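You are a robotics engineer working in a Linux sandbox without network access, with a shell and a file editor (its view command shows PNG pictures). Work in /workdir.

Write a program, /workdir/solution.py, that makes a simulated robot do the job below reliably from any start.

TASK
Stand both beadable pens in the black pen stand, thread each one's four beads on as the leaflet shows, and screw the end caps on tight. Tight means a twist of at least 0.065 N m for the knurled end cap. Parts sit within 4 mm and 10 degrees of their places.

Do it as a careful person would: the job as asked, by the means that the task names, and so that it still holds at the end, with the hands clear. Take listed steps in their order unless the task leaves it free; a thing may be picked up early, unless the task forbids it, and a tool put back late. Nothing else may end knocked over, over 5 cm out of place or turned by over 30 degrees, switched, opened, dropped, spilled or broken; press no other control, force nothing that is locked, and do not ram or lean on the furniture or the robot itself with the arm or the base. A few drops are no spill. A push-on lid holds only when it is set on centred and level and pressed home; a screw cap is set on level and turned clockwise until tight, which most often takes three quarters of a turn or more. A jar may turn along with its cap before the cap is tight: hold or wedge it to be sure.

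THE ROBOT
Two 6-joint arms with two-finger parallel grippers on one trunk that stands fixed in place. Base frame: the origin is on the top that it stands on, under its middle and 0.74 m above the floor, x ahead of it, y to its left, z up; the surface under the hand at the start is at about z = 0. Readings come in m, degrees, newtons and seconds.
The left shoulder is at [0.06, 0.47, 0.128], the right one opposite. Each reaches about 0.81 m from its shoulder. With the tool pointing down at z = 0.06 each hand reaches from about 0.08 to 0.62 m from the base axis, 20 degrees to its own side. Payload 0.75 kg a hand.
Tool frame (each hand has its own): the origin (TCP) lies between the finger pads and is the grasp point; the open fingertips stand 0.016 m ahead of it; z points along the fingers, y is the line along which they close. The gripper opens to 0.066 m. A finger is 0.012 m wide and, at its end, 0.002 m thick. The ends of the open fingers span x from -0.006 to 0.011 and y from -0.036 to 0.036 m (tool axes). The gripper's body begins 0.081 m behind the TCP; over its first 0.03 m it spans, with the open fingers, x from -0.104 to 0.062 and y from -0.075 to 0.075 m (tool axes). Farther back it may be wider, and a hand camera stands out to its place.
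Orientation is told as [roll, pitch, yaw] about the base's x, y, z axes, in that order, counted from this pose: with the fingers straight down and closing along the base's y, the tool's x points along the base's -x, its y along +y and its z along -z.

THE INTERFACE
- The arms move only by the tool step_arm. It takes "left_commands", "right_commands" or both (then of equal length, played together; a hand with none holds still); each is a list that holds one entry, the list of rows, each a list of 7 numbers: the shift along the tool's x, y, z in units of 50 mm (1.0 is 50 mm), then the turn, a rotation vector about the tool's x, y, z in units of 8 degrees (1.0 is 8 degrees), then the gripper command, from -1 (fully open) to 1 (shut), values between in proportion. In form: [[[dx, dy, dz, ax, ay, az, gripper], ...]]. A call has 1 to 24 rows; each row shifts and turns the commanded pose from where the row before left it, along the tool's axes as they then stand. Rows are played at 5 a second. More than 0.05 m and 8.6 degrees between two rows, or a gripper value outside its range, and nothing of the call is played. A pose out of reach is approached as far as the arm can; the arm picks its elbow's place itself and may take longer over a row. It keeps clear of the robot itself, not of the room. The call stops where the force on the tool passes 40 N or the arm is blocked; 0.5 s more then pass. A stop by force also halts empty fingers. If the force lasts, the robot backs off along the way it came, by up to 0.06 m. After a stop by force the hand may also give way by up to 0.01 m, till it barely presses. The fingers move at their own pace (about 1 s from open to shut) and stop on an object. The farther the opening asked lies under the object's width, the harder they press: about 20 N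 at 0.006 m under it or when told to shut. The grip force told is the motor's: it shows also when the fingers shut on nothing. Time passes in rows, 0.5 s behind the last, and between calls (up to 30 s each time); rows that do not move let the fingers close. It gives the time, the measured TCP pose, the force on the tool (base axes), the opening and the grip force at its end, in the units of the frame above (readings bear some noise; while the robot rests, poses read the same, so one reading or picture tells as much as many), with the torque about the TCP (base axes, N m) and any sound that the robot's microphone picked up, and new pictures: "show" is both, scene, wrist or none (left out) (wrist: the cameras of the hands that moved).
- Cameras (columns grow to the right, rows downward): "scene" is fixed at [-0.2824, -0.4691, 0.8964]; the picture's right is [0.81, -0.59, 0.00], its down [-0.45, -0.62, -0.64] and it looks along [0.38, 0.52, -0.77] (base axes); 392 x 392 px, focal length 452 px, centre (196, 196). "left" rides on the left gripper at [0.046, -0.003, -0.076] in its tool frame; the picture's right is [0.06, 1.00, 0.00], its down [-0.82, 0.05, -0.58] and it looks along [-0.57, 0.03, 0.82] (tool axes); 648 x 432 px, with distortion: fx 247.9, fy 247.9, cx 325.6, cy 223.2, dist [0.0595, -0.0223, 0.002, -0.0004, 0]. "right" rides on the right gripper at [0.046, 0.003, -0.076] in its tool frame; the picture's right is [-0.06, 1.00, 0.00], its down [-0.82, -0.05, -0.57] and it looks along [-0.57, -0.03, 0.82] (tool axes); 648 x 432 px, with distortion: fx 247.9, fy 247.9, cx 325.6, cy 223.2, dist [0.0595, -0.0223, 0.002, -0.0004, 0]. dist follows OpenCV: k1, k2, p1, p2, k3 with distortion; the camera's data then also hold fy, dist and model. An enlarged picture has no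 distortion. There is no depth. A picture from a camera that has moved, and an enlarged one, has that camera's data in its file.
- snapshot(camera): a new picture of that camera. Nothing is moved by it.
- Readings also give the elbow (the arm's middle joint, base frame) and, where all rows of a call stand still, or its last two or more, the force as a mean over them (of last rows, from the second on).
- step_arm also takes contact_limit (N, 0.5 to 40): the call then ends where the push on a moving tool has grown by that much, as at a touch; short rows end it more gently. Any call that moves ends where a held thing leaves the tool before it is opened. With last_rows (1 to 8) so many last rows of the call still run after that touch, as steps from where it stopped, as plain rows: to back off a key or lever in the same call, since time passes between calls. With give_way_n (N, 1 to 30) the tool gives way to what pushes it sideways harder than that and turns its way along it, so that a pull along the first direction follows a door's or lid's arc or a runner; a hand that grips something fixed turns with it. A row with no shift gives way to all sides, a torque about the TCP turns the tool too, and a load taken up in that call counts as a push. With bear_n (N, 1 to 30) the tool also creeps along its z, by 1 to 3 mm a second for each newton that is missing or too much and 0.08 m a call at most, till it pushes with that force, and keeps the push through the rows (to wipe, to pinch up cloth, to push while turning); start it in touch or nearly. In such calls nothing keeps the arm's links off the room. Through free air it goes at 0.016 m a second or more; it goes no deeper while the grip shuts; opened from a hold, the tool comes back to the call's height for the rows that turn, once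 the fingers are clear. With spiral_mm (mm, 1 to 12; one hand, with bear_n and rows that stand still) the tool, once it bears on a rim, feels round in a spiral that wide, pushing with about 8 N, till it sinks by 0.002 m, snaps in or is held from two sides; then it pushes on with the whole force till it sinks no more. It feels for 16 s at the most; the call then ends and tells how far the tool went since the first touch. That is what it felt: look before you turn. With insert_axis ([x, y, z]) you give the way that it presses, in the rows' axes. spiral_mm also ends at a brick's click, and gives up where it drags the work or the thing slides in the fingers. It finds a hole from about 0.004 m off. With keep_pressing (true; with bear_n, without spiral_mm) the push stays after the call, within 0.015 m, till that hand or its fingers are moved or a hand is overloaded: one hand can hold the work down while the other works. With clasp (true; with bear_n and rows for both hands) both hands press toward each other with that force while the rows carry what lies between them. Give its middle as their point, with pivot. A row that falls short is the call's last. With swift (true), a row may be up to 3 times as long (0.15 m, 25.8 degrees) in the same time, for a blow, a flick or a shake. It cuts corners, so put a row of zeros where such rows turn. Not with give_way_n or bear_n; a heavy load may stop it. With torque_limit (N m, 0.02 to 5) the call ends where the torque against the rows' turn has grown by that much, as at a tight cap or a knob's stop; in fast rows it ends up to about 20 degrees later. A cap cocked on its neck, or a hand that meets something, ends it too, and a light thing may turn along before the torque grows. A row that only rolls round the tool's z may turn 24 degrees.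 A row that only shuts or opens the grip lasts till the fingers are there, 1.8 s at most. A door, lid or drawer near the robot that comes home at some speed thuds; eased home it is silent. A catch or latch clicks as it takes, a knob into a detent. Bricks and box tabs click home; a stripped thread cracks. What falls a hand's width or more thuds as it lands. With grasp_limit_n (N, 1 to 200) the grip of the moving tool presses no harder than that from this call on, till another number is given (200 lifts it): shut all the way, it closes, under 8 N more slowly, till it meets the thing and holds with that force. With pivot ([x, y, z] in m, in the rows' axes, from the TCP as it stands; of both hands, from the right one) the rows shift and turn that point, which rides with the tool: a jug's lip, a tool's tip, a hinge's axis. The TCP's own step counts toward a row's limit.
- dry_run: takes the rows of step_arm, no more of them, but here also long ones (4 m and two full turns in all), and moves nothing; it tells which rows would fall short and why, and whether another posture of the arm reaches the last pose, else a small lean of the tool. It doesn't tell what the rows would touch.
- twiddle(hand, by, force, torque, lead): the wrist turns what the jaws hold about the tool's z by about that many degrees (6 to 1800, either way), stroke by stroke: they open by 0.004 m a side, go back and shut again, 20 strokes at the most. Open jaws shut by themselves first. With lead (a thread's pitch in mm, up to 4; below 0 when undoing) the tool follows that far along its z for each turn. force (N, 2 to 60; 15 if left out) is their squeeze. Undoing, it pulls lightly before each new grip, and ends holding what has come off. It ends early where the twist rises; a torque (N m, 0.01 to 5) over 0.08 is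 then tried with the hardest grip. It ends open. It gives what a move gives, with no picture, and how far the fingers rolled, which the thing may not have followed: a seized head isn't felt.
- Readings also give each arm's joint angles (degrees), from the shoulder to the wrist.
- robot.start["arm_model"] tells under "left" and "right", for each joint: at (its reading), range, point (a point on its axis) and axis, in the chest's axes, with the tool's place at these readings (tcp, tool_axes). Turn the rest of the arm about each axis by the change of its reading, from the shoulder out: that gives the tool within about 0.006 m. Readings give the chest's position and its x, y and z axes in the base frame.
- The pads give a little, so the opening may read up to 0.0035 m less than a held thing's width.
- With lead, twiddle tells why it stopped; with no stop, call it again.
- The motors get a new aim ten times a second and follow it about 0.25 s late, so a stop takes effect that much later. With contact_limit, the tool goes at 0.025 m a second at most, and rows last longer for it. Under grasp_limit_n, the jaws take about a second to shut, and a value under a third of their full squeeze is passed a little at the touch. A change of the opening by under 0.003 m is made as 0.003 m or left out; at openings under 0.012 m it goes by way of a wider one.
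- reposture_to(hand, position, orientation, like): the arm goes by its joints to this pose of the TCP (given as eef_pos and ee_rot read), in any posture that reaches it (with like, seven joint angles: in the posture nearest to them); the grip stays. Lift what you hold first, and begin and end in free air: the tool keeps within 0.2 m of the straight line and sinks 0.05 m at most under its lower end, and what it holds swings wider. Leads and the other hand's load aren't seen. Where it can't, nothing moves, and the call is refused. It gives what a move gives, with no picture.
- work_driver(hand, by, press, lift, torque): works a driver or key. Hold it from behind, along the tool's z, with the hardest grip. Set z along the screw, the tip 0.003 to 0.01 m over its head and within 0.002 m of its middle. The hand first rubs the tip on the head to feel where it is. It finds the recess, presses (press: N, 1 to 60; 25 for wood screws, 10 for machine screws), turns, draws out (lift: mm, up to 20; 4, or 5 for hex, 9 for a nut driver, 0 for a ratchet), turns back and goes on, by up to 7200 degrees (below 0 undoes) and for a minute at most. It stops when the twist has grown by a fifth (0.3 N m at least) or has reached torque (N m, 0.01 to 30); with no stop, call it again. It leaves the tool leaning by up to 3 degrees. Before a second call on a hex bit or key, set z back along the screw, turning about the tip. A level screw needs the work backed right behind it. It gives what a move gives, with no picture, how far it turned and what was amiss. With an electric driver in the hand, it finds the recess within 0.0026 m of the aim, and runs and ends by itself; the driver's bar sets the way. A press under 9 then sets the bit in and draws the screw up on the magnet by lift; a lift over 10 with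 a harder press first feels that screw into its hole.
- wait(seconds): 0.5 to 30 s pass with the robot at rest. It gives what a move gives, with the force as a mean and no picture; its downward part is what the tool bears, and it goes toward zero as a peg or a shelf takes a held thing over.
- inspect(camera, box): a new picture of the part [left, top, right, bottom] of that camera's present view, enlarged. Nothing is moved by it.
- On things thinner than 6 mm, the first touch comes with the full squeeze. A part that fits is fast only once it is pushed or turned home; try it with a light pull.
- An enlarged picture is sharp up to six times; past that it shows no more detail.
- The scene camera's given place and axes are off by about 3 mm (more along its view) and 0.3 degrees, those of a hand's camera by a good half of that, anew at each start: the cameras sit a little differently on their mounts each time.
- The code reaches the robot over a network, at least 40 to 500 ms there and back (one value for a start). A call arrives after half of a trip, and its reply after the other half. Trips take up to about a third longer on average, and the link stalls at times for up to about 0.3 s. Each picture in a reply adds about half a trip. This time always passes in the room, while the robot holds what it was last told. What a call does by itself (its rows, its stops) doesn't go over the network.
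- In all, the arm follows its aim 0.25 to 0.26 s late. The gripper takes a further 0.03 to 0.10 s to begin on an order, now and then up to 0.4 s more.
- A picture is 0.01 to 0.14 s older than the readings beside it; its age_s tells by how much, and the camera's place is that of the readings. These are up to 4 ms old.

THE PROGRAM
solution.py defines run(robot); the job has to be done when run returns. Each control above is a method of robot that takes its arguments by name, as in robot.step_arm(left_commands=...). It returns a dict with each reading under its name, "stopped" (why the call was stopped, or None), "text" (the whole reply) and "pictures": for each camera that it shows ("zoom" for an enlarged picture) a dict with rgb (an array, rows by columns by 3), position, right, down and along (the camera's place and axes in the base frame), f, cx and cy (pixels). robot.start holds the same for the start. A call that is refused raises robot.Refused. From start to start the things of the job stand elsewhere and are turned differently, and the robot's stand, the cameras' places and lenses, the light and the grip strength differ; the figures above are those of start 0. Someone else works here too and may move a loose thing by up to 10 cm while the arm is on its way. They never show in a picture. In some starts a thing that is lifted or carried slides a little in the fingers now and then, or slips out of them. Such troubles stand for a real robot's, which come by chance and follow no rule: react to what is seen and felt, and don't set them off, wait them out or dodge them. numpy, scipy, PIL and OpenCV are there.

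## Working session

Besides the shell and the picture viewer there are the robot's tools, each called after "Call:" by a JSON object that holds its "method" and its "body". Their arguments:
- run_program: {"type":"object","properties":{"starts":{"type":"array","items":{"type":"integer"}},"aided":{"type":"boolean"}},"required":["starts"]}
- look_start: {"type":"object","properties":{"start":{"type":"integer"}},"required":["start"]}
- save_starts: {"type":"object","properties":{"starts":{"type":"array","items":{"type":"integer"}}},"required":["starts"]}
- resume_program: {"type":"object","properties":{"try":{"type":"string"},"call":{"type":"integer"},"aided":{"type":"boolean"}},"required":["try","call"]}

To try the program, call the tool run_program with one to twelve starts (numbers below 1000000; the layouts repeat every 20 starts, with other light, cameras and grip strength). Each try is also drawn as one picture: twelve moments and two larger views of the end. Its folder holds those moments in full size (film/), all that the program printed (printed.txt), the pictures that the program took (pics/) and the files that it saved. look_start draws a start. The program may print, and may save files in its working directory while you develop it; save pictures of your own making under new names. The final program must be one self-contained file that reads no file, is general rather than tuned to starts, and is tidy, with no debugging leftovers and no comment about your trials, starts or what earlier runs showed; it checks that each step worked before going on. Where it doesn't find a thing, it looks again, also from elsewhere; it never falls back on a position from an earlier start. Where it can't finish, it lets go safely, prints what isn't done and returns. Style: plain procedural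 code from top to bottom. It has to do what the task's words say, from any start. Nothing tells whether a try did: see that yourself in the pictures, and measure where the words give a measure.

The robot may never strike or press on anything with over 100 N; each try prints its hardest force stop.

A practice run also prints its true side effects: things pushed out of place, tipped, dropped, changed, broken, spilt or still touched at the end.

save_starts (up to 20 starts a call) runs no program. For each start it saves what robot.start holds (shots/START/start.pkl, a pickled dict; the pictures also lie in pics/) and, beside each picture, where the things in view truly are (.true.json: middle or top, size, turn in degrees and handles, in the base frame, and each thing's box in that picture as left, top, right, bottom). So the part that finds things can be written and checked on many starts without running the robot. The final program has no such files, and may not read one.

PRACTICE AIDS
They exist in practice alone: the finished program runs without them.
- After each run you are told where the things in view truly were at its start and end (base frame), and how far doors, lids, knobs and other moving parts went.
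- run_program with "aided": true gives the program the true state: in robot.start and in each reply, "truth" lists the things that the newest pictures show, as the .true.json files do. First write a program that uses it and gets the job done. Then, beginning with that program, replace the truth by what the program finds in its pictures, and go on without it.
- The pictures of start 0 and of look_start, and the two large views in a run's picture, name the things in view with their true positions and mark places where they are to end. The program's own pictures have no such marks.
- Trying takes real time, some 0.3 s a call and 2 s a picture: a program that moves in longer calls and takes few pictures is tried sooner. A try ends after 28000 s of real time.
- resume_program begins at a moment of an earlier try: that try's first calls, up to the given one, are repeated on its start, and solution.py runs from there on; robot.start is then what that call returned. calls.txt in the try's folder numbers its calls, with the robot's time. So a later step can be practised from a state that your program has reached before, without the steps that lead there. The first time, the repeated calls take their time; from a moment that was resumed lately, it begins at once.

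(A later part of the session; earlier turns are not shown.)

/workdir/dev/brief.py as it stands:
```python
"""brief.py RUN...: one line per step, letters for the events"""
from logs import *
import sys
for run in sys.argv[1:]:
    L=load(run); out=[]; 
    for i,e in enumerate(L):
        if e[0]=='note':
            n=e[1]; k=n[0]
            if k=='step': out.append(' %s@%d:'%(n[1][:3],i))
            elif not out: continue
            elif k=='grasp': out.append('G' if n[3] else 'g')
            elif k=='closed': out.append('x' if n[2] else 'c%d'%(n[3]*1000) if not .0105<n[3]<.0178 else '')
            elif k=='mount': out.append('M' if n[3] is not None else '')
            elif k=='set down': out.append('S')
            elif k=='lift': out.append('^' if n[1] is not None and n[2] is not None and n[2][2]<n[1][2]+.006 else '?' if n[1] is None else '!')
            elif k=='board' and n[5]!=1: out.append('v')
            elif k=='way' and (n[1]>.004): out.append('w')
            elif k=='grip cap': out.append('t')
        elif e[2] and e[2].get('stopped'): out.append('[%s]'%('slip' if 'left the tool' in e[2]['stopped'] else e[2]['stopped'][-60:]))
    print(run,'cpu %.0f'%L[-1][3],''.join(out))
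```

```bash
cd /workdir/dev; python3 brief.py 035_start18 035_start11 035_start0 035_start8 035_start10 035_start6 035_start17 035_start3 035_start5 035_start12 035_start14; cat show.py; cat pics.py
```

```text
035_start18 cpu 234  pin@133:GM tea@206:GM blu@284:GSvGS[slip]SSvGSwwvGwwwwwGMw pur@630:GM yel@708:G^M gol@797:GM sil@878:GM whi@957:GM gre@1023:GM red@1097:GM cap@1195:GMtttt cap@1436:GSvGSvGSGMtttt
035_start11 cpu 100  pin@132:GM tea@205:GM blu@272:GM pur@352:GvGM yel@482:GM gol@554:GM sil@626:vvvvvvvvGM whi@921:GM gre@984:GM red@1054:G^M cap@1137:GG^Mtttt cap@1380:G^Mtttt
035_start0 cpu 53  pin@129:GM tea@201:GM blu@275:GM pur@346:GM yel@419:GM gol@490:GM sil@569:GM whi@645:GM gre@716:GM red@804:GM cap@877:GMMMttttt cap@1195:GMMtttt
035_start8 cpu 64  pin@127:GM tea@194:GM blu@261:GM pur@332:vvGM yel@457:GM gol@534:GM sil@616:GM whi@688:GM gre@755:G^M red@834:GM cap@913:GMMtttt cap@1205:GM[slip]vGMtttt
035_start10 cpu 201  pin@130:GM tea@198:GM blu@268:GM pur@343:GxGM yel@437:G!G?M[slip]vvvvvvvvvvvvvvvvvvvvvvvvvvvvvvvvvvvvvvvv
035_start6 cpu 59  pin@129:GM tea@196:GM blu@266:GM pur@344:GM yel@415:GM gol@489:GM sil@563:GSGM whi@691:G^M gre@780:GM red@854:G^M cap@934:GMtttt cap@1158:vGSGMtttt
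035_start17 cpu 68  pin@127:GM tea@198:GM blu@271:GMM pur@381:GM yel@461:GM gol@533:GM sil@625:G^M whi@709:GM gre@785:GM red@865:GM cap@939:GMtttt cap@1172:GSvGMtttt
035_start3 cpu 50  pin@135:GM tea@202:GM blu@277:GM pur@357:G^M yel@435:GM gol@517:GM sil@592:GM whi@666:GM gre@733:GM red@807:GM cap@881:GMtttt cap@1104:G^Mtttt
035_start5 cpu 67  pin@133:GM tea@215:GM blu@283:GM pur@362:GM yel@435:GM gol@518:GM sil@604:G^M whi@688:GM gre@760:GM red@829:GM cap@928:GMtttt cap@1147:vvvGSGMtttt
035_start12 cpu 57  pin@128:GM tea@193:GM blu@262:GM pur@330:GM yel@410:GM gol@482:GM sil@559:GM whi@635:GM gre@713:GM red@781:GM cap@850:GMtttt cap@1074:vGSGMtttt
035_start14 cpu 51  pin@130:GM tea@200:GM blu@279:GM pur@364:GM yel@445:GM gol@524:GM sil@597:GM whi@688:GM gre@772:GM red@841:GM cap@910:G^Mtttt cap@1141:vGMtttt
"""show.py run [first last] [kinds]: the notes of a run, compactly"""
from logs import *
import sys
from scipy.spatial.transform import Rotation
mm=lambda v: '('+' '.join('%.1f'%x for x in np.asarray(v)*1000)+')'
def ax(R): a=R[:,2]; return 't%.0f/az%.0f'%(np.degrees(np.arccos(np.clip(a[2],-1,1))),np.degrees(np.arctan2(a[1],a[0])))
def tool(R):
    M=R@np.diag([-1.,1,-1]); yaw=np.degrees(np.arctan2(-M[0,1],M[1,1])); p=np.degrees(np.arctan2(-M[2,0],M[2,2])); return 'yaw%.0f p%.0f'%(yaw,p)
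def inh(h): a=h[1][:,2]; return mm(h[0])+' lean%.0f skew%.0f'%(np.degrees(np.arctan2(a[0],-a[2])),np.degrees(np.arcsin(np.clip(a[1],-1,1))))
def fmt(a):
    k=a[0]
    if k=='spot': return 'spot %s %s %.0f'%(mm(a[1][:2]),a[2],a[3])
    if k=='examine': return 'examine %s %s %s'%(a[1],mm(a[2][0]),{n:round(float(s)) for n,s in a[3].items()})
    if k=='board': return 'board %s moved %s turned %s share %.2f score %.2f'%(a[1],mm(a[3][0]-a[2][0]),np.degrees(Rotation.from_matrix(a[3][1]@a[2][1].T).as_rotvec()).round(1),a[4],a[5])
    if k=='lift': return 'lift %s %s'%tuple(None if v is None else mm(v) for v in a[1:])
    if k=='way': return '   way %.0f %s'%(a[1]*1000,a[2] and len(a[2]))
    if k=='examined': return 'examined %s %s %s hole %.2f'%(a[1],mm(a[2][0]),ax(a[2][1]),a[3])
    if k=='sight': return 'sight %s moved %s %s->%s score %.0f share %.2f %s'%(a[1],mm(a[3][0]-a[2][0]),ax(a[2][1]),ax(a[3][1]),a[4],a[5],a[6])
    if k=='pen': return 'pen %s n=%d %s %s share %.2f moved %s'%(a[1],a[2],mm(a[4][0]),ax(a[4][1]),a[5],mm(a[4][0]-a[6][0]) if isinstance(a[6],tuple) else '')
    if k=='found pen': return 'found pen %s guess %s %s -> %s %s roll %.0f share %.2f sunk %s'%(a[1],mm(a[2][0]),ax(a[2][1]),mm(a[3][0]),ax(a[3][1]),np.degrees(np.arctan2(a[3][1][1,0],a[3][1][0,0]))%90,a[4],a[5])
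    if k=='stand': return 'stand %.2f %.2f %s'%(a[1],a[2],mm(a[3][0]))
    if k=='grasp': return 'grasp %s cost %.2f '%(a[1],a[2])+('%s %s %s open %.0f'%(a[3][0],mm(a[3][1][0]),tool(a[3][1][1]),a[3][2]*1000) if a[3] else 'NONE')
    if k=='load': return 'load %s %s w%.1f'%(a[1],inh(a[2]),a[3]*1000)
    if k=='closed': return 'closed %s %s w%.1f %s'%(a[1],a[2],a[3]*1000,inh(a[4]))
    if k=='settle': return 'settle %s -> %s'%(mm(a[1]),a[2] if isinstance(a[2],str) else mm(a[2]))
    if k=='lower': return 'lower %s %s w%.1f F%s'%(mm(a[1]),a[2],a[3]*1000,a[4])
    if k=='mount': return 'mount %s %s %s holds %s'%(a[1],a[2],None if a[3] is None else tool(a[3]),a[4])
    if k=='set down': return 'set down %s cost %.2f '%(a[1],a[2][0])+('%s %s'%(mm(a[2][1][0][0]),tool(a[2][1][0][1])) if a[2][1] else 'NONE')
    if k=='hover stand': return 'hover stand %.2f %s %s'%(a[1],mm(a[2][:3]),np.degrees(a[2][3:]))
    if k=='twiddle': return 'twiddle '+' | '.join(l for l in a[1].split('\n') if 'roll' in l or 'twist' in l)[:300]
    if k=='trim': return '   trim %s F%.1f'%(mm(a[1]),a[2])
    if k=='lost': return 'LOST %s %s'%(a[1],mm(a[2]))
    return ' '.join(str(x) for x in a)
if __name__=='__main__':
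    L=load(sys.argv[1]); a=sys.argv[2:]; lo,hi=(int(a[0]),int(a[1])) if len(a)>1 and a[0].isdigit() else (0,10**9)
    kinds=a[-1].split(',') if a and not a[-1].isdigit() else None
    clock=0;calls=0
    for i,e in enumerate(L):
        if e[2]: clock=e[2].get('clock',clock); calls+=e[0]!='start'
        if not lo<=i<=hi: continue
        if e[0]=='note' and (not kinds or e[1][0] in kinds or (kinds[0]=='-' and e[1][0] not in kinds)) and not (kinds and kinds[0]=='-' and e[1][0] in kinds): print(i,'c%d t%.0f'%(calls,clock),fmt(e[1]))
        elif e[2] and (e[2].get('stopped') or 'out of reach' in e[2].get('text','')): print(i,'t%.0f'%clock,'STOP',e[0],e[2].get('stopped'))
    print('cpu %.0f'%L[-1][3],'pictures',sum(e[0]=='inspect' for e in L))
"""pics.py RUN first last [cols w]: sheet of the pictures in a log range"""
from logs import *
import sys
L=load(sys.argv[1]); ims=[];lab=[]
idx=range(int(sys.argv[2]),int(sys.argv[3])+1) if ',' not in sys.argv[2] else [int(v) for v in sys.argv[2].split(',') if v]
for i in idx:
    e=L[i]
    if e[2]:
        for c in e[2].get('pictures',{}).values():
            if c.get('file'): ims.append(cv2.imread(c['file'])[...,::-1]); lab.append(i)
cols=int(sys.argv[4]) if len(sys.argv)>4 else 3
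sheet(ims[:cols*4],cols=cols,w=1290//cols,labels=lab); print(lab)
```

```bash
cd /workdir/dev; python3 show.py 035_start18 284 630 -,trim,spot | head -150
```

```text
284 c155 t208 step blue teal
285 c155 t208    way 3 4
287 c156 t213    way 3 4
292 c160 t222 examine blue (78.2 275.1 9.0) {'round': 13}
293 c160 t222    way 3 4
296 c162 t225 examine blue (79.3 276.2 7.5) {'round': 21}
297 c162 t225    way 3 4
300 c164 t229 examine blue (78.8 276.9 8.3) {'round': 15}
301 c164 t229    way 3 4
304 c166 t234 examine blue (78.5 276.1 7.7) {'round': 19}
306 c167 t234 board left moved (0.7 1.1 -0.1) turned [ 0.  -0.1  0.4] share 0.71 score 1.00
307 c167 t234 examined blue (78.9 275.4 8.2) t71/az97 hole 0.79
308 c167 t234 grasp blue cost 5.61 left (79.3 272.4 18.2) yaw-83 p-0 open 32
310 c168 t237    way 3 4
313 c170 t242 sight blue moved (-0.6 0.7 -0.2) t71/az97->t71/az97 score 78 share 0.89 blue
320 c173 t245 closed blue False w15.9 (2.7 -0.2 9.2) lean72 skew-0
323 c175 t246 sight blue moved (-0.4 0.3 -0.6) t71/az98->t70/az98 score 46 share 0.88 blue
324 c175 t246 load blue (3.2 -0.4 9.6) lean72 skew-0 w15.9
326 c175 t246 mount blue left None holds True
327 c175 t246 set down blue cost 6.49 (167.9 79.7 15.1) yaw150 p40
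328 c175 t246    way 3 3
338 c182 t284    way 3 4
343 c186 t289 examine blue (176.7 77.2 9.2) {'round': -33}
344 c186 t289    way 3 4
347 c188 t293 examine blue (176.7 77.2 9.2) {'round': -13}
348 c188 t293    way 3 4
352 c191 t297 board left moved (-0.5 0.0 0.0) turned [ 0.4  0.  -0. ] share 0.92 score 0.45
375 c202 t297    way 3 4
379 c205 t307 examine blue (182.1 74.1 9.0) {'round': 38}
381 c206 t307 board left moved (-0.5 -0.6 -0.4) turned [-0.2  0.1  0.2] share 0.89 score 1.00
382 c206 t307 examined blue (182.6 74.1 7.0) t90/az-30 hole -0.75
383 c206 t307 grasp blue cost 6.51 left (181.6 74.7 18.9) yaw150 p-10 open 32
385 c207 t311    way 3 4
391 c212 t320 sight blue moved (-0.2 1.0 -0.1) t90/az-30->t90/az-30 score 71 share 0.77 blue
398 c215 t323 closed blue False w15.9 (3.1 -0.4 11.1) lean80 skew1
401 c217 t325 sight blue moved (1.7 1.0 0.9) t90/az-31->t90/az-30 score 42 share 0.86 blue
402 c217 t325 load blue (3.6 -1.7 10.6) lean80 skew1 w15.9
404 c217 t325 mount blue left None holds True
405 c217 t325 set down blue cost 7.69 (-56.1 99.6 15.6) yaw15 p40
406 c217 t325    way 3 3
407 t353 STOP step_arm stopped in row 14 (left hand): the held thing left the tool; the commanded pose is now the measured one
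408 c218 t353 set down blue cost 8.63 (-74.1 -81.3 15.6) yaw150 p40
409 c218 t353 set down blue cost 11.25 (87.1 81.0 15.6) yaw135 p40
411 c218 t353 LOST blue (56.8 160.3 216.6)
415 c221 t357    way 3 4
418 c223 t361 board left moved (0.5 0.9 0.2) turned [ 0.3 -0.1 -0.2] share 0.95 score 0.77
437 c232 t361    way 3 4
440 c234 t369 examine blue (126.0 130.4 14.9) {'round': 28}
441 c234 t369    way 3 4
446 c238 t376 examine blue (127.1 129.4 14.2) {'round': 22}
448 c239 t376 board left moved (-0.1 0.2 -0.0) turned [ 0.5  0.1 -0.2] share 0.94 score 1.00
449 c239 t376 examined blue (126.1 131.0 13.8) t92/az-100 hole 0.16
450 c239 t376 grasp blue cost 6.02 left (126.9 135.6 23.2) yaw80 p10 open 32
452 c240 t379    way 3 4
456 c243 t385 sight blue moved (1.3 -0.2 -0.2) t92/az-100->t93/az-100 score 66 share 0.74 blue
471 c250 t392 closed blue False w15.7 (3.0 0.5 10.6) lean104 skew1
474 c252 t394 sight blue moved (0.7 -0.4 1.3) t87/az80->t91/az76 score 43 share 0.84 blue
475 c252 t394 load blue (3.2 -0.7 10.0) lean100 skew5 w15.7
477 c252 t394 mount blue left None holds True
478 c252 t394 set down blue cost 7.74 (-69.9 93.9 18.7) yaw30 p-50
479 c252 t394    way 3 4
490 c260 t435    way 3 None
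491 c260 t435    way 8 None
492 c260 t435    way 14 5
498 c265 t456 examine blue (-63.3 95.4 9.2) {}
499 c265 t456    way 3 4
502 c267 t458 examine blue (-63.3 95.4 9.2) {}
503 c267 t458    way 3 4
507 c270 t461 board left moved (0.1 -0.3 0.0) turned [ 0.  -0.1  0.2] share 1.00 score 0.45
518 c275 t461    way 3 4
523 c279 t471 examine blue (-53.4 102.8 9.0) {'round': 33}
525 c280 t471 board left moved (0.1 0.1 -0.9) turned [ 0.2 -0.1  0.2] share 0.95 score 1.00
526 c280 t471 examined blue (-53.4 102.4 6.8) t71/az-152 hole 0.92
527 c280 t471 grasp blue cost 3.25 right (-58.4 99.6 17.0) yaw28 p-50 open 32
528 c280 t471    way 3 None
529 c280 t471    way 8 None
530 c280 t471    way 14 3
534 c283 t494    way 3 None
535 c283 t494    way 8 None
536 c283 t494    way 14 None
537 c283 t494    way 3 4
539 c284 t519    way 3 None
540 c284 t519    way 8 3
544 c287 t535 examine blue (-53.4 102.4 6.8) {'round': 44}
546 c288 t535 board left moved (-0.0 0.2 -0.9) turned [ 0.2 -0.1  0. ] share 0.93 score 1.00
547 c288 t535 examined blue (-53.4 102.8 6.7) t71/az-152 hole 0.93
548 c288 t535 grasp blue cost 4.15 left (-58.4 100.1 16.9) yaw28 p-50 open 32
550 c289 t538    way 3 4
553 c291 t540 sight blue moved (-0.4 -0.5 0.1) t71/az-152->t71/az-152 score 103 share 0.97 blue
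578 c303 t551 closed blue False w15.9 (4.1 1.4 11.4) lean19 skew-1
581 c305 t552 sight blue moved (-0.5 -0.1 0.5) t71/az-152->t71/az-153 score 78 share 0.99 blue
582 c305 t552 load blue (3.9 0.2 11.0) lean19 skew-0 w15.9
584 c305 t552 mount blue left yaw30 p19 holds True
585 c305 t552    way 3 None
586 c305 t552    way 8 5
596 c314 t572 pen teal n=3 (129.4 -59.2 47.0) t0/az-109 share 0.76 moved (0.1 -3.5 1.1)
598 c315 t572 sight blue moved (0.7 -0.0 0.0) t1/az105->t1/az113 score 78 share 0.99 blue
599 c315 t572 load blue (3.4 -0.2 10.8) lean19 skew-1 w15.9
608 c319 t576 lower (0.5 -0.3 -1.1) None w15.9 F[-0.6, 2.2, -0.9]
612 c320 t577 lower (0.0 1.2 -0.7) None w15.9 F[0.7, -2.3, 0.7]
616 c321 t578 lower (0.3 0.7 -0.5) None w15.9 F[1.3, -2.4, 1.0]
620 c322 t578 lower (0.4 -0.2 -0.2) None w15.9 F[0.6, -3.0, 0.9]
624 c324 t581 LOST blue (134.5 -57.1 184.6)
628 c327 t583 sight blue moved (0.7 -0.1 0.3) t0/az-109->t0/az-130 score 96 share 0.88 blue
630 c327 t583 step purple pink
cpu 234 pictures 253
```

```bash
cd /workdir/dev; ls -t | head -40; ls ../runs | tail -40 | tr '\n' ' '; python3 show.py 035_start10 437 520 -,trim,spot | head -60
```

```text
brief.py
an_board.py
resume.py
mock.py
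show.py
exp_pin5.py
exp_pin4.py
exp_pin3.py
exp_pin2.py
an_neg.py
an_exam.py
an_way2.py
src_v4
exp_pin.py
an_way.py
pics.py
moves.py
src
src_v3
an_inhand.py
an_axerr.py
an_col3.py
an_col2.py
an_colset.py
an_metal.py
exp_tw2.py
exp_tw.py
an_tw.py
an_dead.py
an_feas.py
ed.py
an_rod.py
src_v2
an_self.py
an_lying.py
an_pencol.py
an_load.py
rb.py
lint.py
build.sh
023_start4 023_start5 023_start6 023_start7 023_start8 023_start9 024_start4 025_start4 026_start13 026_start4 027_start1 027_start10 027_start11 027_start15 027_start16 027_start17 027_start18 027_start19 027_start2 027_start6 027_start7 027_start9 028_start10 029_start10 030_start10 031_start10 032_start10 033_start10 034_start10 035_start0 035_start10 035_start11 035_start12 035_start14 035_start17 035_start18 035_start3 035_start5 035_start6 035_start8 437 c224 t327 step yellow teal
438 c224 t327    way 3 4
440 c225 t331    way 3 4
443 c227 t335 examine yellow (190.5 102.6 13.0) {'cap': -8, 'faceted': 47, 'spacer': -2}
445 c228 t335 board left moved (0.1 2.5 -0.2) turned [-0.1  0.2  0. ] share 1.00 score 1.00
446 c228 t335 examined yellow (192.0 103.7 13.9) t0/az-90 hole 1.00
447 c228 t335 grasp yellow cost 0.60 right (191.8 104.8 25.3) yaw105 p-10 open 32
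448 c228 t335    way 3 4
451 c230 t342    way 3 4
455 c233 t348 sight yellow moved (-0.3 1.2 1.2) t0/az-90->t3/az-161 score 149 share 0.87 yellow
464 c237 t353 closed yellow False w17.4 (3.4 -0.0 8.8) lean-10 skew4
466 c238 t353 board left moved (-0.3 1.4 0.6) turned [-0.4  0.1  1.1] share 0.90 score 1.00
469 c240 t355 board left moved (1.2 0.7 2.7) turned [ 0.  -0.6  0.6] share 0.23 score 1.00
470 c240 t355 lift (192.0 106.2 0.9) None
474 c243 t360    way 3 4
477 c245 t367    way 3 4
480 c247 t370 examine yellow (191.7 104.9 15.1) {'cap': -7, 'faceted': 24, 'spacer': -3}
482 c248 t370 board left moved (2.2 1.8 -1.3) turned [ 0.  -0.1  0.3] share 0.16 score 1.00
483 c248 t370 examined yellow (193.2 104.2 14.2) t0/az-90 hole 1.00
484 c248 t370 grasp yellow cost 0.71 right (196.6 100.8 24.5) yaw-45 p10 open 32
485 c248 t370    way 3 4
488 c250 t377    way 3 4
492 c253 t383 sight yellow moved (-1.3 0.2 1.0) t0/az-90->t3/az-161 score 101 share 0.88 yellow
503 c258 t390 closed yellow False w17.1 (2.7 -0.9 11.4) lean12 skew-3
505 c259 t390 board left moved (-1.5 0.2 -3.6) turned [0.2 0.6 1.4] share 0.34 score 1.00
508 c261 t391 board left moved (4.1 -0.8 1.2) turned [-0.   0.6 -1.4] share 0.29 score 1.00
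509 c261 t391 lift None None
512 c263 t392 sight yellow moved (0.2 -0.9 3.7) t2/az104->t2/az141 score 87 share 0.87 yellow
513 c263 t392 load yellow (1.8 -0.6 9.1) lean12 skew-1 w16.2
515 c263 t392 mount yellow right yaw60 p12 holds True
516 c263 t392    way 3 4
517 t396 STOP step_arm stopped in row 9 (right hand): the held thing left the tool; the commanded pose is now the measured one
519 c264 t396 mount yellow right None holds False
cpu 201 pictures 398
```

```bash
cd /workdir/dev; for f in exp_pin.py exp_pin2.py exp_pin3.py exp_pin4.py exp_pin5.py; do echo "=== $f"; cat $f; done; for r in 028 029 030 031 032 033 034; do echo "== $r"; tail -n 25 ../runs/${r}_start10/printed.txt | cut -c1-200 | tail -n 14; done; python3 pics.py 035_start10 440 510 4
```

```text
=== exp_pin.py
def _say(tag, arm):
    r = arm['reply']; n = arm['name']; p, R = tool_pose(arm)
    T = [(t['name'][:3], *[int(v) for v in np.array(t['centre']) * 1000], t.get('yaw'), t.get('tilt')) for t in r.get('truth') or [] if 'yellow' in t['name'] or ('board' in t['name'] and t['centre'][1] > -0.1)]
    print(tag, np.round(p * 1000, 1), r[n + '_force'], r[n + '_moment'], 'w %.1f' % (arm['width'] * 1000), (r['stopped'] or '')[:50], *T)

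def resumed(robot, world, last):
    arm = world['arms'][1]
    look(robot, arm)
    set_opening(robot, arm, 0.0, grasp_limit_n=200); _say('shut', arm)
    p, R = tool_pose(arm)
    away = np.array([0.45, -0.89, 0])
    hold = np.array([3, 0, 11]) * MM
    at = spread((p, R), hold)
    for a, down, out in [(0, 8, 0), (0, 16, 0)] + [(a, 16, 6) for a in (20, -20, 20, -20, 20, -20, 0)] + [(0, 0, 4), (0, -12, 4)]:
        slide(robot, arm, holding(hold, at - Z * down * MM + away * out * MM, turn(Z * rad(a)) @ R)); _say('%d %d %d' % (a, down, out), arm)
    look(robot, arm, spread(tool_pose(arm), hold), 0.03)
=== exp_pin2.py
def _say(tag, arm):
    r = arm['reply']; n = arm['name']; p, R = tool_pose(arm)
    T = [(t['name'][:3], *[int(v) for v in np.array(t['centre']) * 1000], t.get('yaw'), t.get('tilt')) for t in r.get('truth') or [] if 'yellow' in t['name'] or ('board' in t['name'] and t['centre'][1] > -0.1)]
    print(tag, np.round(p * 1000, 1), r[n + '_force'], r[n + '_moment'], 'w %.1f' % (arm['width'] * 1000), 'L', r['left_force'], (r['stopped'] or '')[:50], *T)

TIPS = np.array([3, 0, 16]) * MM

def pressing_pose(world, arm, board, point):
    """The pose in which the shut fingers press on a board's mat, well inside its edges and near a point; or None."""
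    boxes, balls = obstacles(world), hand_balls(0)
    spots = spread(board, table_grid([0.005, 0.005], (0.13, 0.11), 0.01, 6 * MM).reshape(-1, 3))
    for spot in sorted(spots[norm(spots - point) > 0.04], key=lambda spot: norm(spot - point)):
        toward = deg(np.arctan2(*(point - spot)[1::-1]))
        for pitch, side, roll in np.ndindex(2, 3, 4):
            pose = holding(TIPS, spot, tool_turn(toward + 30 * side - 30, -35 - 15 * pitch) @ turn(Z * roll * np.pi / 2))
            q = joints_for(arm, shifted(pose, Z * 0.012))
            if strain(arm, q) < 1 and clearance(arm, q, balls, boxes) > 8 * MM:
                return pose
    return None

def resumed(robot, world, last):
    helper, arm = world['arms']
    look(robot, arm)
    set_opening(robot, arm, 0.0, grasp_limit_n=200); _say('shut', arm)
    start = tool_pose(arm)
    board = world['boards']['left']
    pin = min((box[0] for box in pins(world)), key=lambda pin: norm(pin - spread(start, Z * 0.011)))
    pivot = spread(inverse(start), pin)
    twisted = [holding(pivot, pin, turn(Z * rad(a)) @ start[1]) for a in (-22, 22)]
    world['busy'] = [(ball[:3], np.eye(3), np.zeros(3), ball[3]) for pose in twisted for ball in arm_balls(arm, joints_for(arm, pose), hand_balls(arm['width']))[0]]
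    pose = pressing_pose(world, helper, board, pin)
    print(pin, pose)
    set_opening(robot, helper, 0.0)
    print(travel(robot, world, helper, shifted(pose, Z * 0.025)))
    for depth in (-5, 5, 12, 20, 28):
        slide(robot, helper, shifted(pose, -Z * depth * MM)); _say('press %d' % depth, helper)
        if push_on(helper) > 16: break
    robot.snapshot(camera='scene')
    for k in range(30):
        slide(robot, arm, shifted(twisted[k % 2], Z * 0.016)); 
        if k % 3 == 0: arm['reply']['truth'] = robot.inspect(camera='right', box=[100, 100, 500, 400]).get('truth')
        _say('stroke %d' % k, arm)
        if tool_pose(arm)[0][2] > start[0][2] + 0.011: break
    look(robot, arm, spread(tool_pose(arm), Z * 0.011), 0.03)
    robot.snapshot(camera='scene')
=== exp_pin3.py
def _say(tag, arm):
    r = arm['reply']; n = arm['name']; p, R = tool_pose(arm)
    T = [(t['name'][:3], *[int(v) for v in np.array(t['centre']) * 1000], t.get('yaw'), t.get('tilt')) for t in r.get('truth') or [] if 'yellow' in t['name'] or ('board' in t['name'] and t['centre'][1] > -0.1)]
    print(tag, np.round(p * 1000, 1), r[n + '_force'], r[n + '_moment'], 'w %.1f' % (arm['width'] * 1000), 'L', r['left_force'], (r['stopped'] or '')[:50], *T)

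TIPS = np.array([3, 0, 16]) * MM

def pressing_pose(world, arm, board, point):
    """The pose in which the shut fingers press on a board's mat, well inside its edges and near a point; or None."""
    boxes, balls = obstacles(world), hand_balls(0)
    spots = spread(board, table_grid([0.005, 0.005], (0.13, 0.11), 0.01, 6 * MM).reshape(-1, 3))
    for spot in sorted(spots[norm(spots - point) > 0.04], key=lambda spot: norm(spot - point)):
        toward = deg(np.arctan2(*(point - spot)[1::-1]))
        for pitch, side, roll in np.ndindex(2, 3, 4):
            pose = holding(TIPS, spot, tool_turn(toward + 30 * side - 30, -35 - 15 * pitch) @ turn(Z * roll * np.pi / 2))
            q = joints_for(arm, shifted(pose, Z * 0.012))
            if strain(arm, q) < 1 and clearance(arm, q, balls, boxes) > 8 * MM:
                return pose
    return None

def resumed(robot, world, last):
    helper, arm = world['arms']
    look(robot, arm)
    set_opening(robot, arm, 0.0, grasp_limit_n=200); _say('shut', arm)
    start = tool_pose(arm)
    board = world['boards']['left']
    pin = min((box[0] for box in pins(world)), key=lambda pin: norm(pin - spread(start, Z * 0.011)))
    pivot = spread(inverse(start), pin)
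    twisted = [holding(pivot, pin, turn(Z * rad(a)) @ start[1]) for a in (-22, 22)]
    world['busy'] = [(ball[:3], np.eye(3), np.zeros(3), ball[3]) for pose in twisted for ball in arm_balls(arm, joints_for(arm, pose), hand_balls(arm['width']))[0]]
    pose = pressing_pose(world, helper, board, pin)
    print(pin, pose)
    set_opening(robot, helper, 0.0)
    print(travel(robot, world, helper, shifted(pose, Z * 0.025)))
    for depth in (-5, 5, 12, 20, 28):
        slide(robot, helper, shifted(pose, -Z * depth * MM)); _say('press %d' % depth, helper)
        if push_on(helper) > 16: break
    for k in range(14):
        slide(robot, arm, shifted(twisted[k % 2], start[1][:, 1] * (0.008 + 0.002 * k) + Z * 0.002))
        arm['reply']['truth'] = robot.inspect(camera='right', box=[200, 100, 450, 260]).get('truth')
        _say('stroke %d' % k, arm)
        if arm['reply']['stopped'] or (tool_pose(arm)[0] - start[0]) @ start[1][:, 1] > 0.018: break
    look(robot, arm, spread(tool_pose(arm), Z * 0.011), 0.03)
=== exp_pin4.py
def _say(tag, arm):
    r = arm['reply']; n = arm['name']; p, R = tool_pose(arm)
    T = [(t['name'][:3], *[int(v) for v in np.array(t['centre']) * 1000], t.get('yaw'), t.get('tilt')) for t in r.get('truth') or [] if 'yellow' in t['name'] or ('board' in t['name'] and t['centre'][1] > -0.1)]
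    print(tag, np.round(p * 1000, 1), r[n + '_force'], r[n + '_moment'], 'w %.1f' % (arm['width'] * 1000), 'L', r['left_force'], (r['stopped'] or '')[:50], *T)

TIPS = np.array([3, 0, 16]) * MM

def pressing_pose(world, arm, board, point):
    """The pose in which the shut fingers press on a board's mat, well inside its edges and near a point; or None."""
    boxes, balls = obstacles(world), hand_balls(0)
    spots = spread(board, table_grid([0.005, 0.005], (0.13, 0.11), 0.01, 6 * MM).reshape(-1, 3))
    for spot in sorted(spots[norm(spots - point) > 0.04], key=lambda spot: norm(spot - point) + 3 * norm(unit(spot - point) + np.array([0.5, -0.86, 0])) * 0.05):
        toward = deg(np.arctan2(*(point - spot)[1::-1]))
        for pitch, side, roll in np.ndindex(2, 3, 4):
            pose = holding(TIPS, spot, tool_turn(toward + 30 * side - 30, -35 - 15 * pitch) @ turn(Z * roll * np.pi / 2))
            q = joints_for(arm, shifted(pose, Z * 0.012))
            if strain(arm, q) < 1 and clearance(arm, q, balls, boxes) > 8 * MM:
                return pose
    return None

def resumed(robot, world, last):
    helper, arm = world['arms']
    look(robot, arm)
    set_opening(robot, arm, 0.0, grasp_limit_n=200); _say('shut', arm)
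    start = tool_pose(arm)
    board = world['boards']['left']
    pin = min((box[0] for box in pins(world)), key=lambda pin: norm(pin - spread(start, Z * 0.011)))
    pivot = spread(inverse(start), pin)
    twisted = [holding(pivot, pin, turn(Z * rad(a)) @ start[1]) for a in (-22, 22)]
    world['busy'] = [(ball[:3], np.eye(3), np.zeros(3), ball[3]) for pose in twisted for ball in arm_balls(arm, joints_for(arm, pose), hand_balls(arm['width']))[0]]
    pose = pressing_pose(world, helper, board, pin)
    print(pin, pose)
    set_opening(robot, helper, 0.0)
    print(travel(robot, world, helper, shifted(pose, Z * 0.025)))
    for depth in (-5, 5, 12, 18):
        slide(robot, helper, shifted(pose, -Z * depth * MM)); _say('press %d' % depth, helper)
    way = np.array([0.5, -0.86, 0])
    for k in range(12):
        pull = min(0.008 * (k + 1), 0.032)
        if k < 4: slide(robot, helper, shifted(pose, -Z * 0.018 - way * pull * 0.7))
        slide(robot, arm, shifted(twisted[k % 2], way * pull))
        arm['reply']['truth'] = robot.inspect(camera='right', box=[200, 100, 450, 260]).get('truth')
        _say('stroke %d' % k, arm)
        if arm['reply']['stopped'] or (tool_pose(arm)[0] - start[0]) @ start[1][:, 1] > 0.018: break
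    look(robot, arm, spread(tool_pose(arm), Z * 0.011), 0.03)
=== exp_pin5.py
def _say(tag, arm):
    r = arm['reply']; n = arm['name']; p, R = tool_pose(arm)
    T = [(t['name'][:3], *[int(v) for v in np.array(t['centre']) * 1000], t.get('yaw'), t.get('tilt')) for t in r.get('truth') or [] if 'yellow' in t['name'] or ('board' in t['name'] and t['centre'][1] > -0.1)]
    print(tag, np.round(p * 1000, 1), r[n + '_force'], r[n + '_moment'], 'w %.1f' % (arm['width'] * 1000), 'L', r['left_force'], (r['stopped'] or '')[:50], *T)

def resumed(robot, world, last):
    helper, arm = world['arms']
    set_opening(robot, arm, 0.0, grasp_limit_n=200)
    start = tool_pose(arm)
    pin = min((box[0] for box in pins(world)), key=lambda pin: norm(pin - spread(start, Z * 0.011)))
    pivot = spread(inverse(start), pin)
    way = np.array([0.45, -0.89, 0])
    def at(a, down, out): return joints_for(arm, holding(pivot, pin - Z * down * MM + way * out * MM, turn(Z * rad(a)) @ start[1]))
    for cycle in range(10):
        drive(robot, arm, [at(0, 22, 0)] + [at(30 * (-1) ** k, 22, 8 + 1.5 * k) for k in range(10)] + [at(0, 22, 22)])
        _say('pressed', arm)
        if arm['reply']['stopped']: break
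        drive(robot, arm, [at(0, 0, 12), at(0, 0, 0)])
        arm['reply']['truth'] = T = robot.inspect(camera='right', box=[200, 100, 450, 260]).get('truth')
        y = [t for t in T if 'yellow' in t['name']][0]; b = [t for t in T if 'board' in t['name'] and t['centre'][1] > -0.1][0]
        pin_ = np.array(b['centre']) + turn(Z * rad(b['yaw'] + 90)) @ [-0.01, -0.026, 0]
        print('  off %.1f' % (norm((y['centre'] - pin_)[:2]) * 1000), y['tilt'], b['centre'], b['yaw'])
    slide(robot, arm, shifted(tool_pose(arm), Z * 0.015))
    arm['reply']['truth'] = robot.inspect(camera='right', box=[200, 100, 450, 260]).get('truth'); _say('lifted', arm)
== 028
roll -20 [187.9 105.5  40.4] roll -136 [0.9, 2.1, -1.3] [-0.05, 0.06, -0.06] w 16.2  ('yellow', array([193., 108.,  28.]), -167.0, 5) ('bead b', array([213., 132.,  38.]), -117.0, 6)
roll -20 [188.8 105.8  40.8] roll -156 [0.6, 2.3, -2.9] [-0.01, 0.02, -0.05] w 16.2  ('yellow', array([193., 109.,  28.]), -149.0, 9) ('bead b', array([204., 139.,  37.]), -99.0, 6)
roll 20 [187.7 105.2  40.9] roll -137 [-0.7, -0.7, -1.2] [0.03, 0.15, 0.13] w 16.2  ('yellow', array([193., 107.,  28.]), -166.0, 7) ('bead b', array([212., 133.,  38.]), -116.0, 7)
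lift [188.2 104.8  41.2] roll -137 [0.4, 1.5, -2.4] [-0.02, -0.01, -0.06] w 16.2  ('yellow', array([193., 107.,  29.]), -166.0, 7) ('bead b', array([212., 132.,  38.]), -116.0, 7)
roll 20 [187.7 105.2  43.8] roll -118 [0.7, -1.0, -2.3] [0.03, 0.11, 0.06] w 16.2  ('yellow', array([193., 107.,  31.]), 176.0, 8) ('bead b', array([221., 123.,  41.]), -135.0, 10)
roll -20 [188.3 105.2  44.8] roll -137 [-1.0, 0.1, -2.6] [0.04, -0.02, 0.02] w 16.2  ('yellow', array([193., 107.,  32.]), -167.0, 9) ('bead b', array([214., 132.,  41.]), -117.0, 9)
roll -20 [188.2 105.3  45.1] roll -157 [0.3, -1.4, -1.7] [0.04, -0.05, -0.03] w 16.2  ('yellow', array([192., 108.,  32.]), -148.0, 13) ('bead b', array([204., 138.,  40.]), -98.0, 7)
roll 20 [187.8 105.8  45.7] roll -138 [1.1, -0.6, -1.5] [0.04, 0.02, 0.01] w 16.2  ('yellow', array([192., 108.,  33.]), -166.0, 9) ('bead b', array([213., 132.,  42.]), -116.0, 11)
lift [188.2 105.2  47.9] roll -138 [-0.7, -1.4, -2.3] [0.03, -0.05, -0.03] w 16.2  ('yellow', array([193., 107.,  35.]), -165.0, 12) ('bead b', array([214., 132.,  43.]), -116.0, 12)
roll 20 [188.  106.2  50.7] roll -119 [-0.4, -1.3, -1.6] [0.01, -0.04, 0.0] w 16.2  ('yellow', array([193., 108.,  38.]), 176.0, 11) ('bead b', array([221., 124.,  46.]), -134.0, 14)
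roll -20 [188.4 106.2  52.1] roll -138 [0.5, -2.0, -1.5] [0.05, 0.04, -0.01] w 16.2  ('yellow', array([193., 108.,  39.]), -167.0, 12) ('bead b', array([214., 132.,  47.]), -117.0, 13)
roll -20 [188.3 107.1  52.6] roll -158 [0.4, 3.3, -3.3] [0.07, -0.13, -0.01] w 16.5  ('yellow', array([192., 110.,  39.]), -148.0, 14) ('bead b', array([205., 140.,  46.]), -98.0, 11)
roll 20 [188.4 107.6  52.9] roll -139 [-0.4, 2.7, -2.0] [-0.01, -0.1, 0.05] w 16.2  ('yellow', array([193., 110.,  39.]), -165.0, 13) ('bead b', array([214., 134.,  47.]), -115.0, 15)
lift [188.7 106.8  55.2] roll -139 [0.0, 1.6, -2.5] [0.0, -0.03, -0.06] w 16.2  ('yellow', array([194., 109.,  41.]), -165.0, 15) ('bead b', array([215., 133.,  49.]), -116.0, 16)
== 029
down [187.3 103.8  23.2] [-0.8, -1.1, 3.8] [-0.07, 0.01, 0.01] w 26.7  ('yel', 193, 105, 13, -161.0, 3) ('bea', 202, 137, 25, -93.0, 0)
down [187.1 104.2  23. ] [1.0, 2.4, 5.9] [-0.14, -0.01, -0.02] w 26.7  ('yel', 193, 105, 13, -160.0, 3) ('bea', 202, 137, 25, -93.0, 0)
shut [188.2 104.3  23.4] [-0.7, 2.6, 5.2] [-0.06, -0.03, 0.04] w 16.2  ('yel', 193, 106, 13, -161.0, 3) ('bea', 202, 138, 25, -93.0, 0)
tilt 0 [188.1 104.5  23.5] [-0.6, -1.6, 7.7] [-0.14, -0.05, 0.03] w 16.5  ('yel', 193, 106, 13, -161.0, 3) ('bea', 202, 138, 25, -93.0, 0)
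tilt 6 [189.6 103.9  24. ] [0.7, 5.0, 1.0] [-0.17, -0.14, -0.04] w 16.2  ('yel', 194, 107, 13, -163.0, 2) ('bea', 203, 138, 25, -94.0, 0)
tilt 12 [190.7 103.   25. ] [0.5, 3.2, 1.3] [-0.07, -0.08, 0.02] w 16.5  ('yel', 194, 106, 13, -163.0, 3) ('bea', 203, 138, 25, -95.0, 0)
tilt 18 [191.6 101.9  25.7] [0.5, 2.8, 2.8] [-0.09, -0.07, -0.03] w 16.8  ('yel', 194, 107, 13, -164.0, 3) ('bea', 204, 138, 25, -95.0, 0)
tilt 24 [192.2 100.3  25.9] [0.2, -0.3, 6.0] [-0.02, 0.15, 0.25] w 16.8  ('yel', 193, 106, 13, -164.0, 3) ('bea', 203, 138, 25, -95.0, 0)
tilt 30 [192.1  99.1  26.6] [2.7, 5.0, 1.8] [-0.27, -0.06, 0.13] w 16.5  ('yel', 192, 106, 14, -165.0, 3) ('bea', 204, 137, 25, -97.0, 0)
lift [191.9  97.3  32.3] [-2.0, -0.3, -2.5] [0.04, 0.12, 0.22] w 16.2  ('yel', 192, 105, 19, -167.0, 4) ('bea', 205, 136, 29, -100.0, 3)
== 030
shut [187.3 103.1  24.5] [-0.5, 1.1, 4.2] [-0.03, -0.02, 0.01] w 16.2  ('yel', 193, 105, 13, -161.0, 3) ('bea', 202, 137, 25, -93.0, 0)
0 8 0 [187.7 104.9  24.3] [-1.5, -3.4, 9.2] [-0.04, 0.02, 0.09] w 16.2  ('yel', 193, 107, 13, -162.0, 3) ('bea', 202, 139, 25, -94.0, 0)
0 16 0 [188.1 106.6  23.5] [-1.3, -3.6, 17.1] [-0.08, -0.04, 0.09] w 16.2  ('yel', 194, 109, 13, -162.0, 3) ('bea', 203, 141, 25, -94.0, 0)
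20 16 6 [189.6 103.6  23.5] [-0.6, 6.0, 5.0] [0.02, -0.01, -0.1] w 15.9  ('yel', 194, 108, 13, -148.0, 2) ('bea', 202, 139, 25, -93.0, 0)
-20 16 6 [187.1 104.4  23.5] [-2.1, -6.0, 11.6] [-0.02, -0.01, 0.1] w 15.9  ('yel', 193, 105, 13, 176.0, 3) ('bea', 207, 136, 25, -96.0, 0)
20 16 6 [192.8 102.4  23.3] [1.4, 5.5, 5.2] [0.03, -0.04, -0.06] w 15.9  ('yel', 197, 107, 13, -150.0, 1) ('bea', 207, 137, 25, -96.0, 0)
-20 16 6 [189.2 103.7  23.1] [-0.6, -6.0, 10.5] [0.0, -0.03, 0.19] w 15.9  ('yel', 195, 104, 13, 175.0, 3) ('bea', 210, 135, 25, -99.0, 0)
20 16 6 [194.3 102.3  23.2] [1.9, 6.6, 6.4] [0.01, -0.07, 0.08] w 15.9  ('yel', 199, 106, 13, -149.0, 1) ('bea', 209, 136, 25, -98.0, 0)
-20 16 6 [190.4 103.1  23.3] [0.1, -4.5, 10.7] [-0.18, 0.12, 0.12] w 16.5  ('yel', 196, 104, 13, 173.0, 3) ('bea', 212, 133, 25, -102.0, 0)
0 16 6 [192.4 103.6  23.4] [1.8, 4.9, 6.4] [-0.03, -0.08, 0.03] w 15.9  ('yel', 197, 105, 13, -170.0, 1) ('bea', 211, 135, 25, -101.0, 0)
0 0 4 [190.1  99.   23.5] [0.4, -3.8, 0.5] [0.06, -0.16, -0.03] w 15.9  ('yel', 195, 101, 13, -170.0, 2) ('bea', 208, 130, 25, -102.0, 0)
0 -12 4 [187.4  98.2  34. ] [-0.1, -0.8, -2.9] [-0.05, 0.05, 0.02] w 15.9  ('yel', 192, 100, 24, -169.0, 2) ('bea', 206, 130, 34, -102.0, 2)
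== 031
shut [187.3 103.1  24.5] [-0.5, 1.1, 4.2] [-0.03, -0.02, 0.01] w 16.2 L [0.5, -0.4, -0.2]  ('yel', 193, 105, 13, -161.0, 3) ('bea', 202, 137, 25, -93.0, 0)
[0.19 0.11 0.01] (array([0.21, 0.15, 0.02]), array([[ 0.31,  0.87, -0.37],
       [ 0.56, -0.48, -0.67],
       [-0.77,  0.  , -0.64]]))
None
press -5 [213.4 153.1  23.9] [1.3, 0.7, 0.5] [0.01, 0.02, -0.03] w 0.0 L [1.3, 0.7, 0.5]  ('yel', 193, 106, 13, -161.0, 3) ('bea', 202, 137, 25, -93.0, 0)
press 5 [214.3 148.9  22.5] [-0.6, 1.0, 15.9] [-0.08, 0.0, 0.01] w 0.0 L [-0.6, 1.0, 15.9]  ('yel', 193, 106, 13, -161.0, 3) ('bea', 202, 137, 25, -93.0, 0)
press 12 [214.1 146.6  22.5] [-3.3, 4.0, 26.0] [-0.15, -0.16, 0.13] w 0.0 L [-3.3, 4.0, 26.0]  ('yel', 193, 106, 13, -161.0, 3) ('bea', 202, 137, 25, -93.0, 0)
stroke 0 [183.2 101.8  27.4] [0.7, -2.8, -10.3] [-0.02, -0.27, 0.14] w 16.5 L [-2.8, -0.6, 23.3]  ('yel', 190, 102, 13, 172.0, 4) ('bea', 202, 134, 25, -93.0, 0)
stroke 1 [190.8 100.5  30.7] [1.6, 5.5, -3.4] [-0.08, 0.02, -0.05] w 15.9 L [-3.4, 1.7, 23.6]  ('yel', 194, 103, 13, -148.0, 3) ('bea', 203, 134, 25, -93.0, 0)
stroke 2 [187.1 102.9  41.7] [0.1, -2.7, -0.2] [0.0, 0.0, 0.03] w 0.0 L [-0.4, 0.1, 2.1] stopped in row 6 (right hand): the held thing left ('yel', 193, 101, 14, -168.0, 20) ('bea', 203, 131, 25, -92.
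== 032
       [-0.77,  0.  , -0.64]]))
None
press -5 [213.8 153.   23.4] [1.4, 0.6, 0.4] [0.01, 0.02, -0.03] w 0.0 L [1.4, 0.6, 0.4]  ('yel', 193, 106, 13, -161.0, 3) ('bea', 202, 137, 25, -93.0, 0)
press 5 [214.5 149.   22.4] [-0.2, 0.8, 15.8] [-0.09, -0.01, -0.03] w 0.0 L [-0.2, 0.8, 15.8]  ('yel', 193, 106, 13, -161.0, 3) ('bea', 202, 137, 25, -93.0, 0)
press 12 [214.1 145.9  22.4] [-2.1, 1.5, 23.2] [-0.14, 0.03, -0.02] w 0.0 L [-2.1, 1.5, 23.2]  ('yel', 193, 106, 13, -161.0, 3) ('bea', 202, 137, 25, -93.0, 0)
stroke 0 [182.3 102.4  24.9] [-1.2, -0.2, -1.4] [0.27, -0.05, 0.16] w 16.5 L [-0.9, 0.6, 23.3]  ('yel', 189, 103, 13, 171.0, 1) ('bea', 202, 135, 25, -93.0, 0)
stroke 1 [188.2  98.8  26.1] [0.2, 8.2, -1.4] [0.05, -0.03, -0.01] w 15.9 L [-2.1, 2.1, 24.8]  ('yel', 193, 104, 13, -147.0, 1) ('bea', 201, 134, 25, -94.0, 0)
stroke 2 [182.3  97.7  27.3] [-1.5, -0.3, -2.1] [0.03, -0.01, 0.12] w 16.5 L [-1.3, 0.7, 23.8]  ('yel', 191, 99, 13, 172.0, 3) ('bea', 202, 130, 25, -93.0, 0)
stroke 3 [190.9  95.3  26.5] [0.6, 9.2, -0.8] [0.05, 0.05, -0.03] w 15.9 L [-1.3, 0.3, 23.2]  ('yel', 195, 99, 13, -146.0, 1) ('bea', 203, 129, 25, -92.0, 0)
stroke 4 [186.6  94.3  27.5] [-5.0, 0.0, -1.6] [0.05, -0.58, 0.05] w 16.5 L [-0.2, 0.9, 22.5]  ('yel', 193, 94, 13, 171.0, 5) ('bea', 204, 126, 25, -92.0, 0)
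stroke 5 [193.5  92.2  25.5] [-0.2, 10.9, -2.1] [0.02, 0.07, -0.07] w 15.9 L [0.0, 0.2, 23.6]  ('yel', 197, 95, 13, -146.0, 1) ('bea', 204, 125, 25, -92.0, 0)
stroke 6 [190.   89.2  27.1] [-0.1, -2.5, -0.4] [0.19, 0.35, 0.06] w 16.5 L [-1.2, -0.1, 21.3]  ('yel', 195, 89, 13, 170.0, 5) ('bea', 206, 121, 25, -91.0, 0)
stroke 7 [197.2  89.   26.7] [0.9, 12.9, -2.5] [0.02, 0.04, -0.19] w 15.9 L [-0.8, 0.4, 22.7]  ('yel', 199, 90, 13, -148.0, 1) ('bea', 206, 121, 25, -91.0, 0)
stroke 8 [194.8  85.2  27.8] [-2.0, -2.5, 0.7] [0.06, -0.1, 0.24] w 16.8 L [-1.4, -0.4, 22.3]  ('yel', 197, 84, 13, 171.0, 4) ('bea', 207, 116, 25, -90.0, 0)
== 033
shut [187.3 103.1  24.5] [-0.5, 1.1, 4.2] [-0.03, -0.02, 0.01] w 16.2 L [0.5, -0.4, -0.2]  ('yel', 193, 105, 13, -161.0, 3) ('bea', 202, 137, 25, -93.0, 0)
[0.19 0.11 0.01] (array([0.14, 0.17, 0.02]), array([[-0.59,  0.41,  0.7 ],
       [ 0.27,  0.91, -0.32],
       [-0.77,  0.  , -0.64]]))
None
press -5 [137.5 167.3  23.9] [0.4, -0.2, 1.8] [0.01, -0.03, 0.02] w 0.0 L [0.4, -0.2, 1.8]  ('yel', 193, 106, 13, -161.0, 3) ('bea', 202, 137, 25, -93.0, 0)
press 5 [139.4 162.8  22.1] [0.6, -0.1, 17.6] [-0.04, -0.1, 0.01] w 0.0 L [0.6, -0.1, 17.6]  ('yel', 193, 106, 13, -161.0, 3) ('bea', 202, 137, 25, -93.0, 0)
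press 12 [140.3 159.5  21.8] [-0.2, 1.5, 26.8] [-0.08, -0.09, -0.01] w 0.0 L [-0.2, 1.5, 26.8]  ('yel', 193, 106, 13, -161.0, 3) ('bea', 202, 137, 25, -93.0, 0)
press 18 [141.1 155.9  21.5] [0.6, 1.2, 37.0] [-0.14, -0.16, 0.0] w 0.0 L [0.6, 1.2, 37.0]  ('yel', 193, 106, 13, -161.0, 3) ('bea', 202, 137, 25, -93.0, 0)
stroke 0 [182.5 103.9  24.3] [0.1, 5.1, -1.1] [0.15, 0.05, 0.01] w 15.9 L [0.5, -1.0, 34.5]  ('yel', 189, 105, 13, 173.0, 1) ('bea', 202, 137, 25, -94.0, 0)
stroke 1 [188.6  97.7  24.8] [1.0, 15.8, -0.2] [0.07, -0.05, 0.03] w 15.9 L [-0.5, -0.7, 35.0]  ('yel', 193, 103, 13, -146.0, 1) ('bea', 201, 134, 25, -94.0, 0)
stroke 2 [177.3  93.5  26.5] [-3.8, 6.2, -3.6] [0.23, 0.11, 0.24] w 15.9 L [-0.2, -2.3, 38.2]  ('yel', 187, 95, 13, 176.0, 3) ('bea', 200, 127, 25, -96.0, 0)
stroke 3 [185.4  83.6  27.2] [0.1, -1.8, -1.5] [0.02, 0.0, -0.03] w 15.9 L [0.0, -0.6, 1.5] stopped in row 6 (left hand): the force on the too ('yel', 191, 91, 13, -147.0, 1) ('bea', 200, 122, 25, -97
== 034
pressed [204.4  90.3  23.6] [-0.4, -3.8, -0.2] [0.01, -0.02, 0.01] w 0.0 L [0.6, 0.1, 0.0] stopped in row 6 (right hand): the held thing left ('yel', 190, 90, 13, -143.0, 1) ('bea', 200, 119, 25, -98.
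lifted [205.   95.1  52.6] [-0.3, 0.5, -1.6] [0.02, -0.03, -0.06] w 0.0 L [1.2, 0.7, 0.9]  ('yel', 190, 90, 13, -138.0, 1) ('bea', 200, 119, 25, -98.0, 0)
[442, 444, 454, 465, 468, 479, 481, 491, 504, 507]
```

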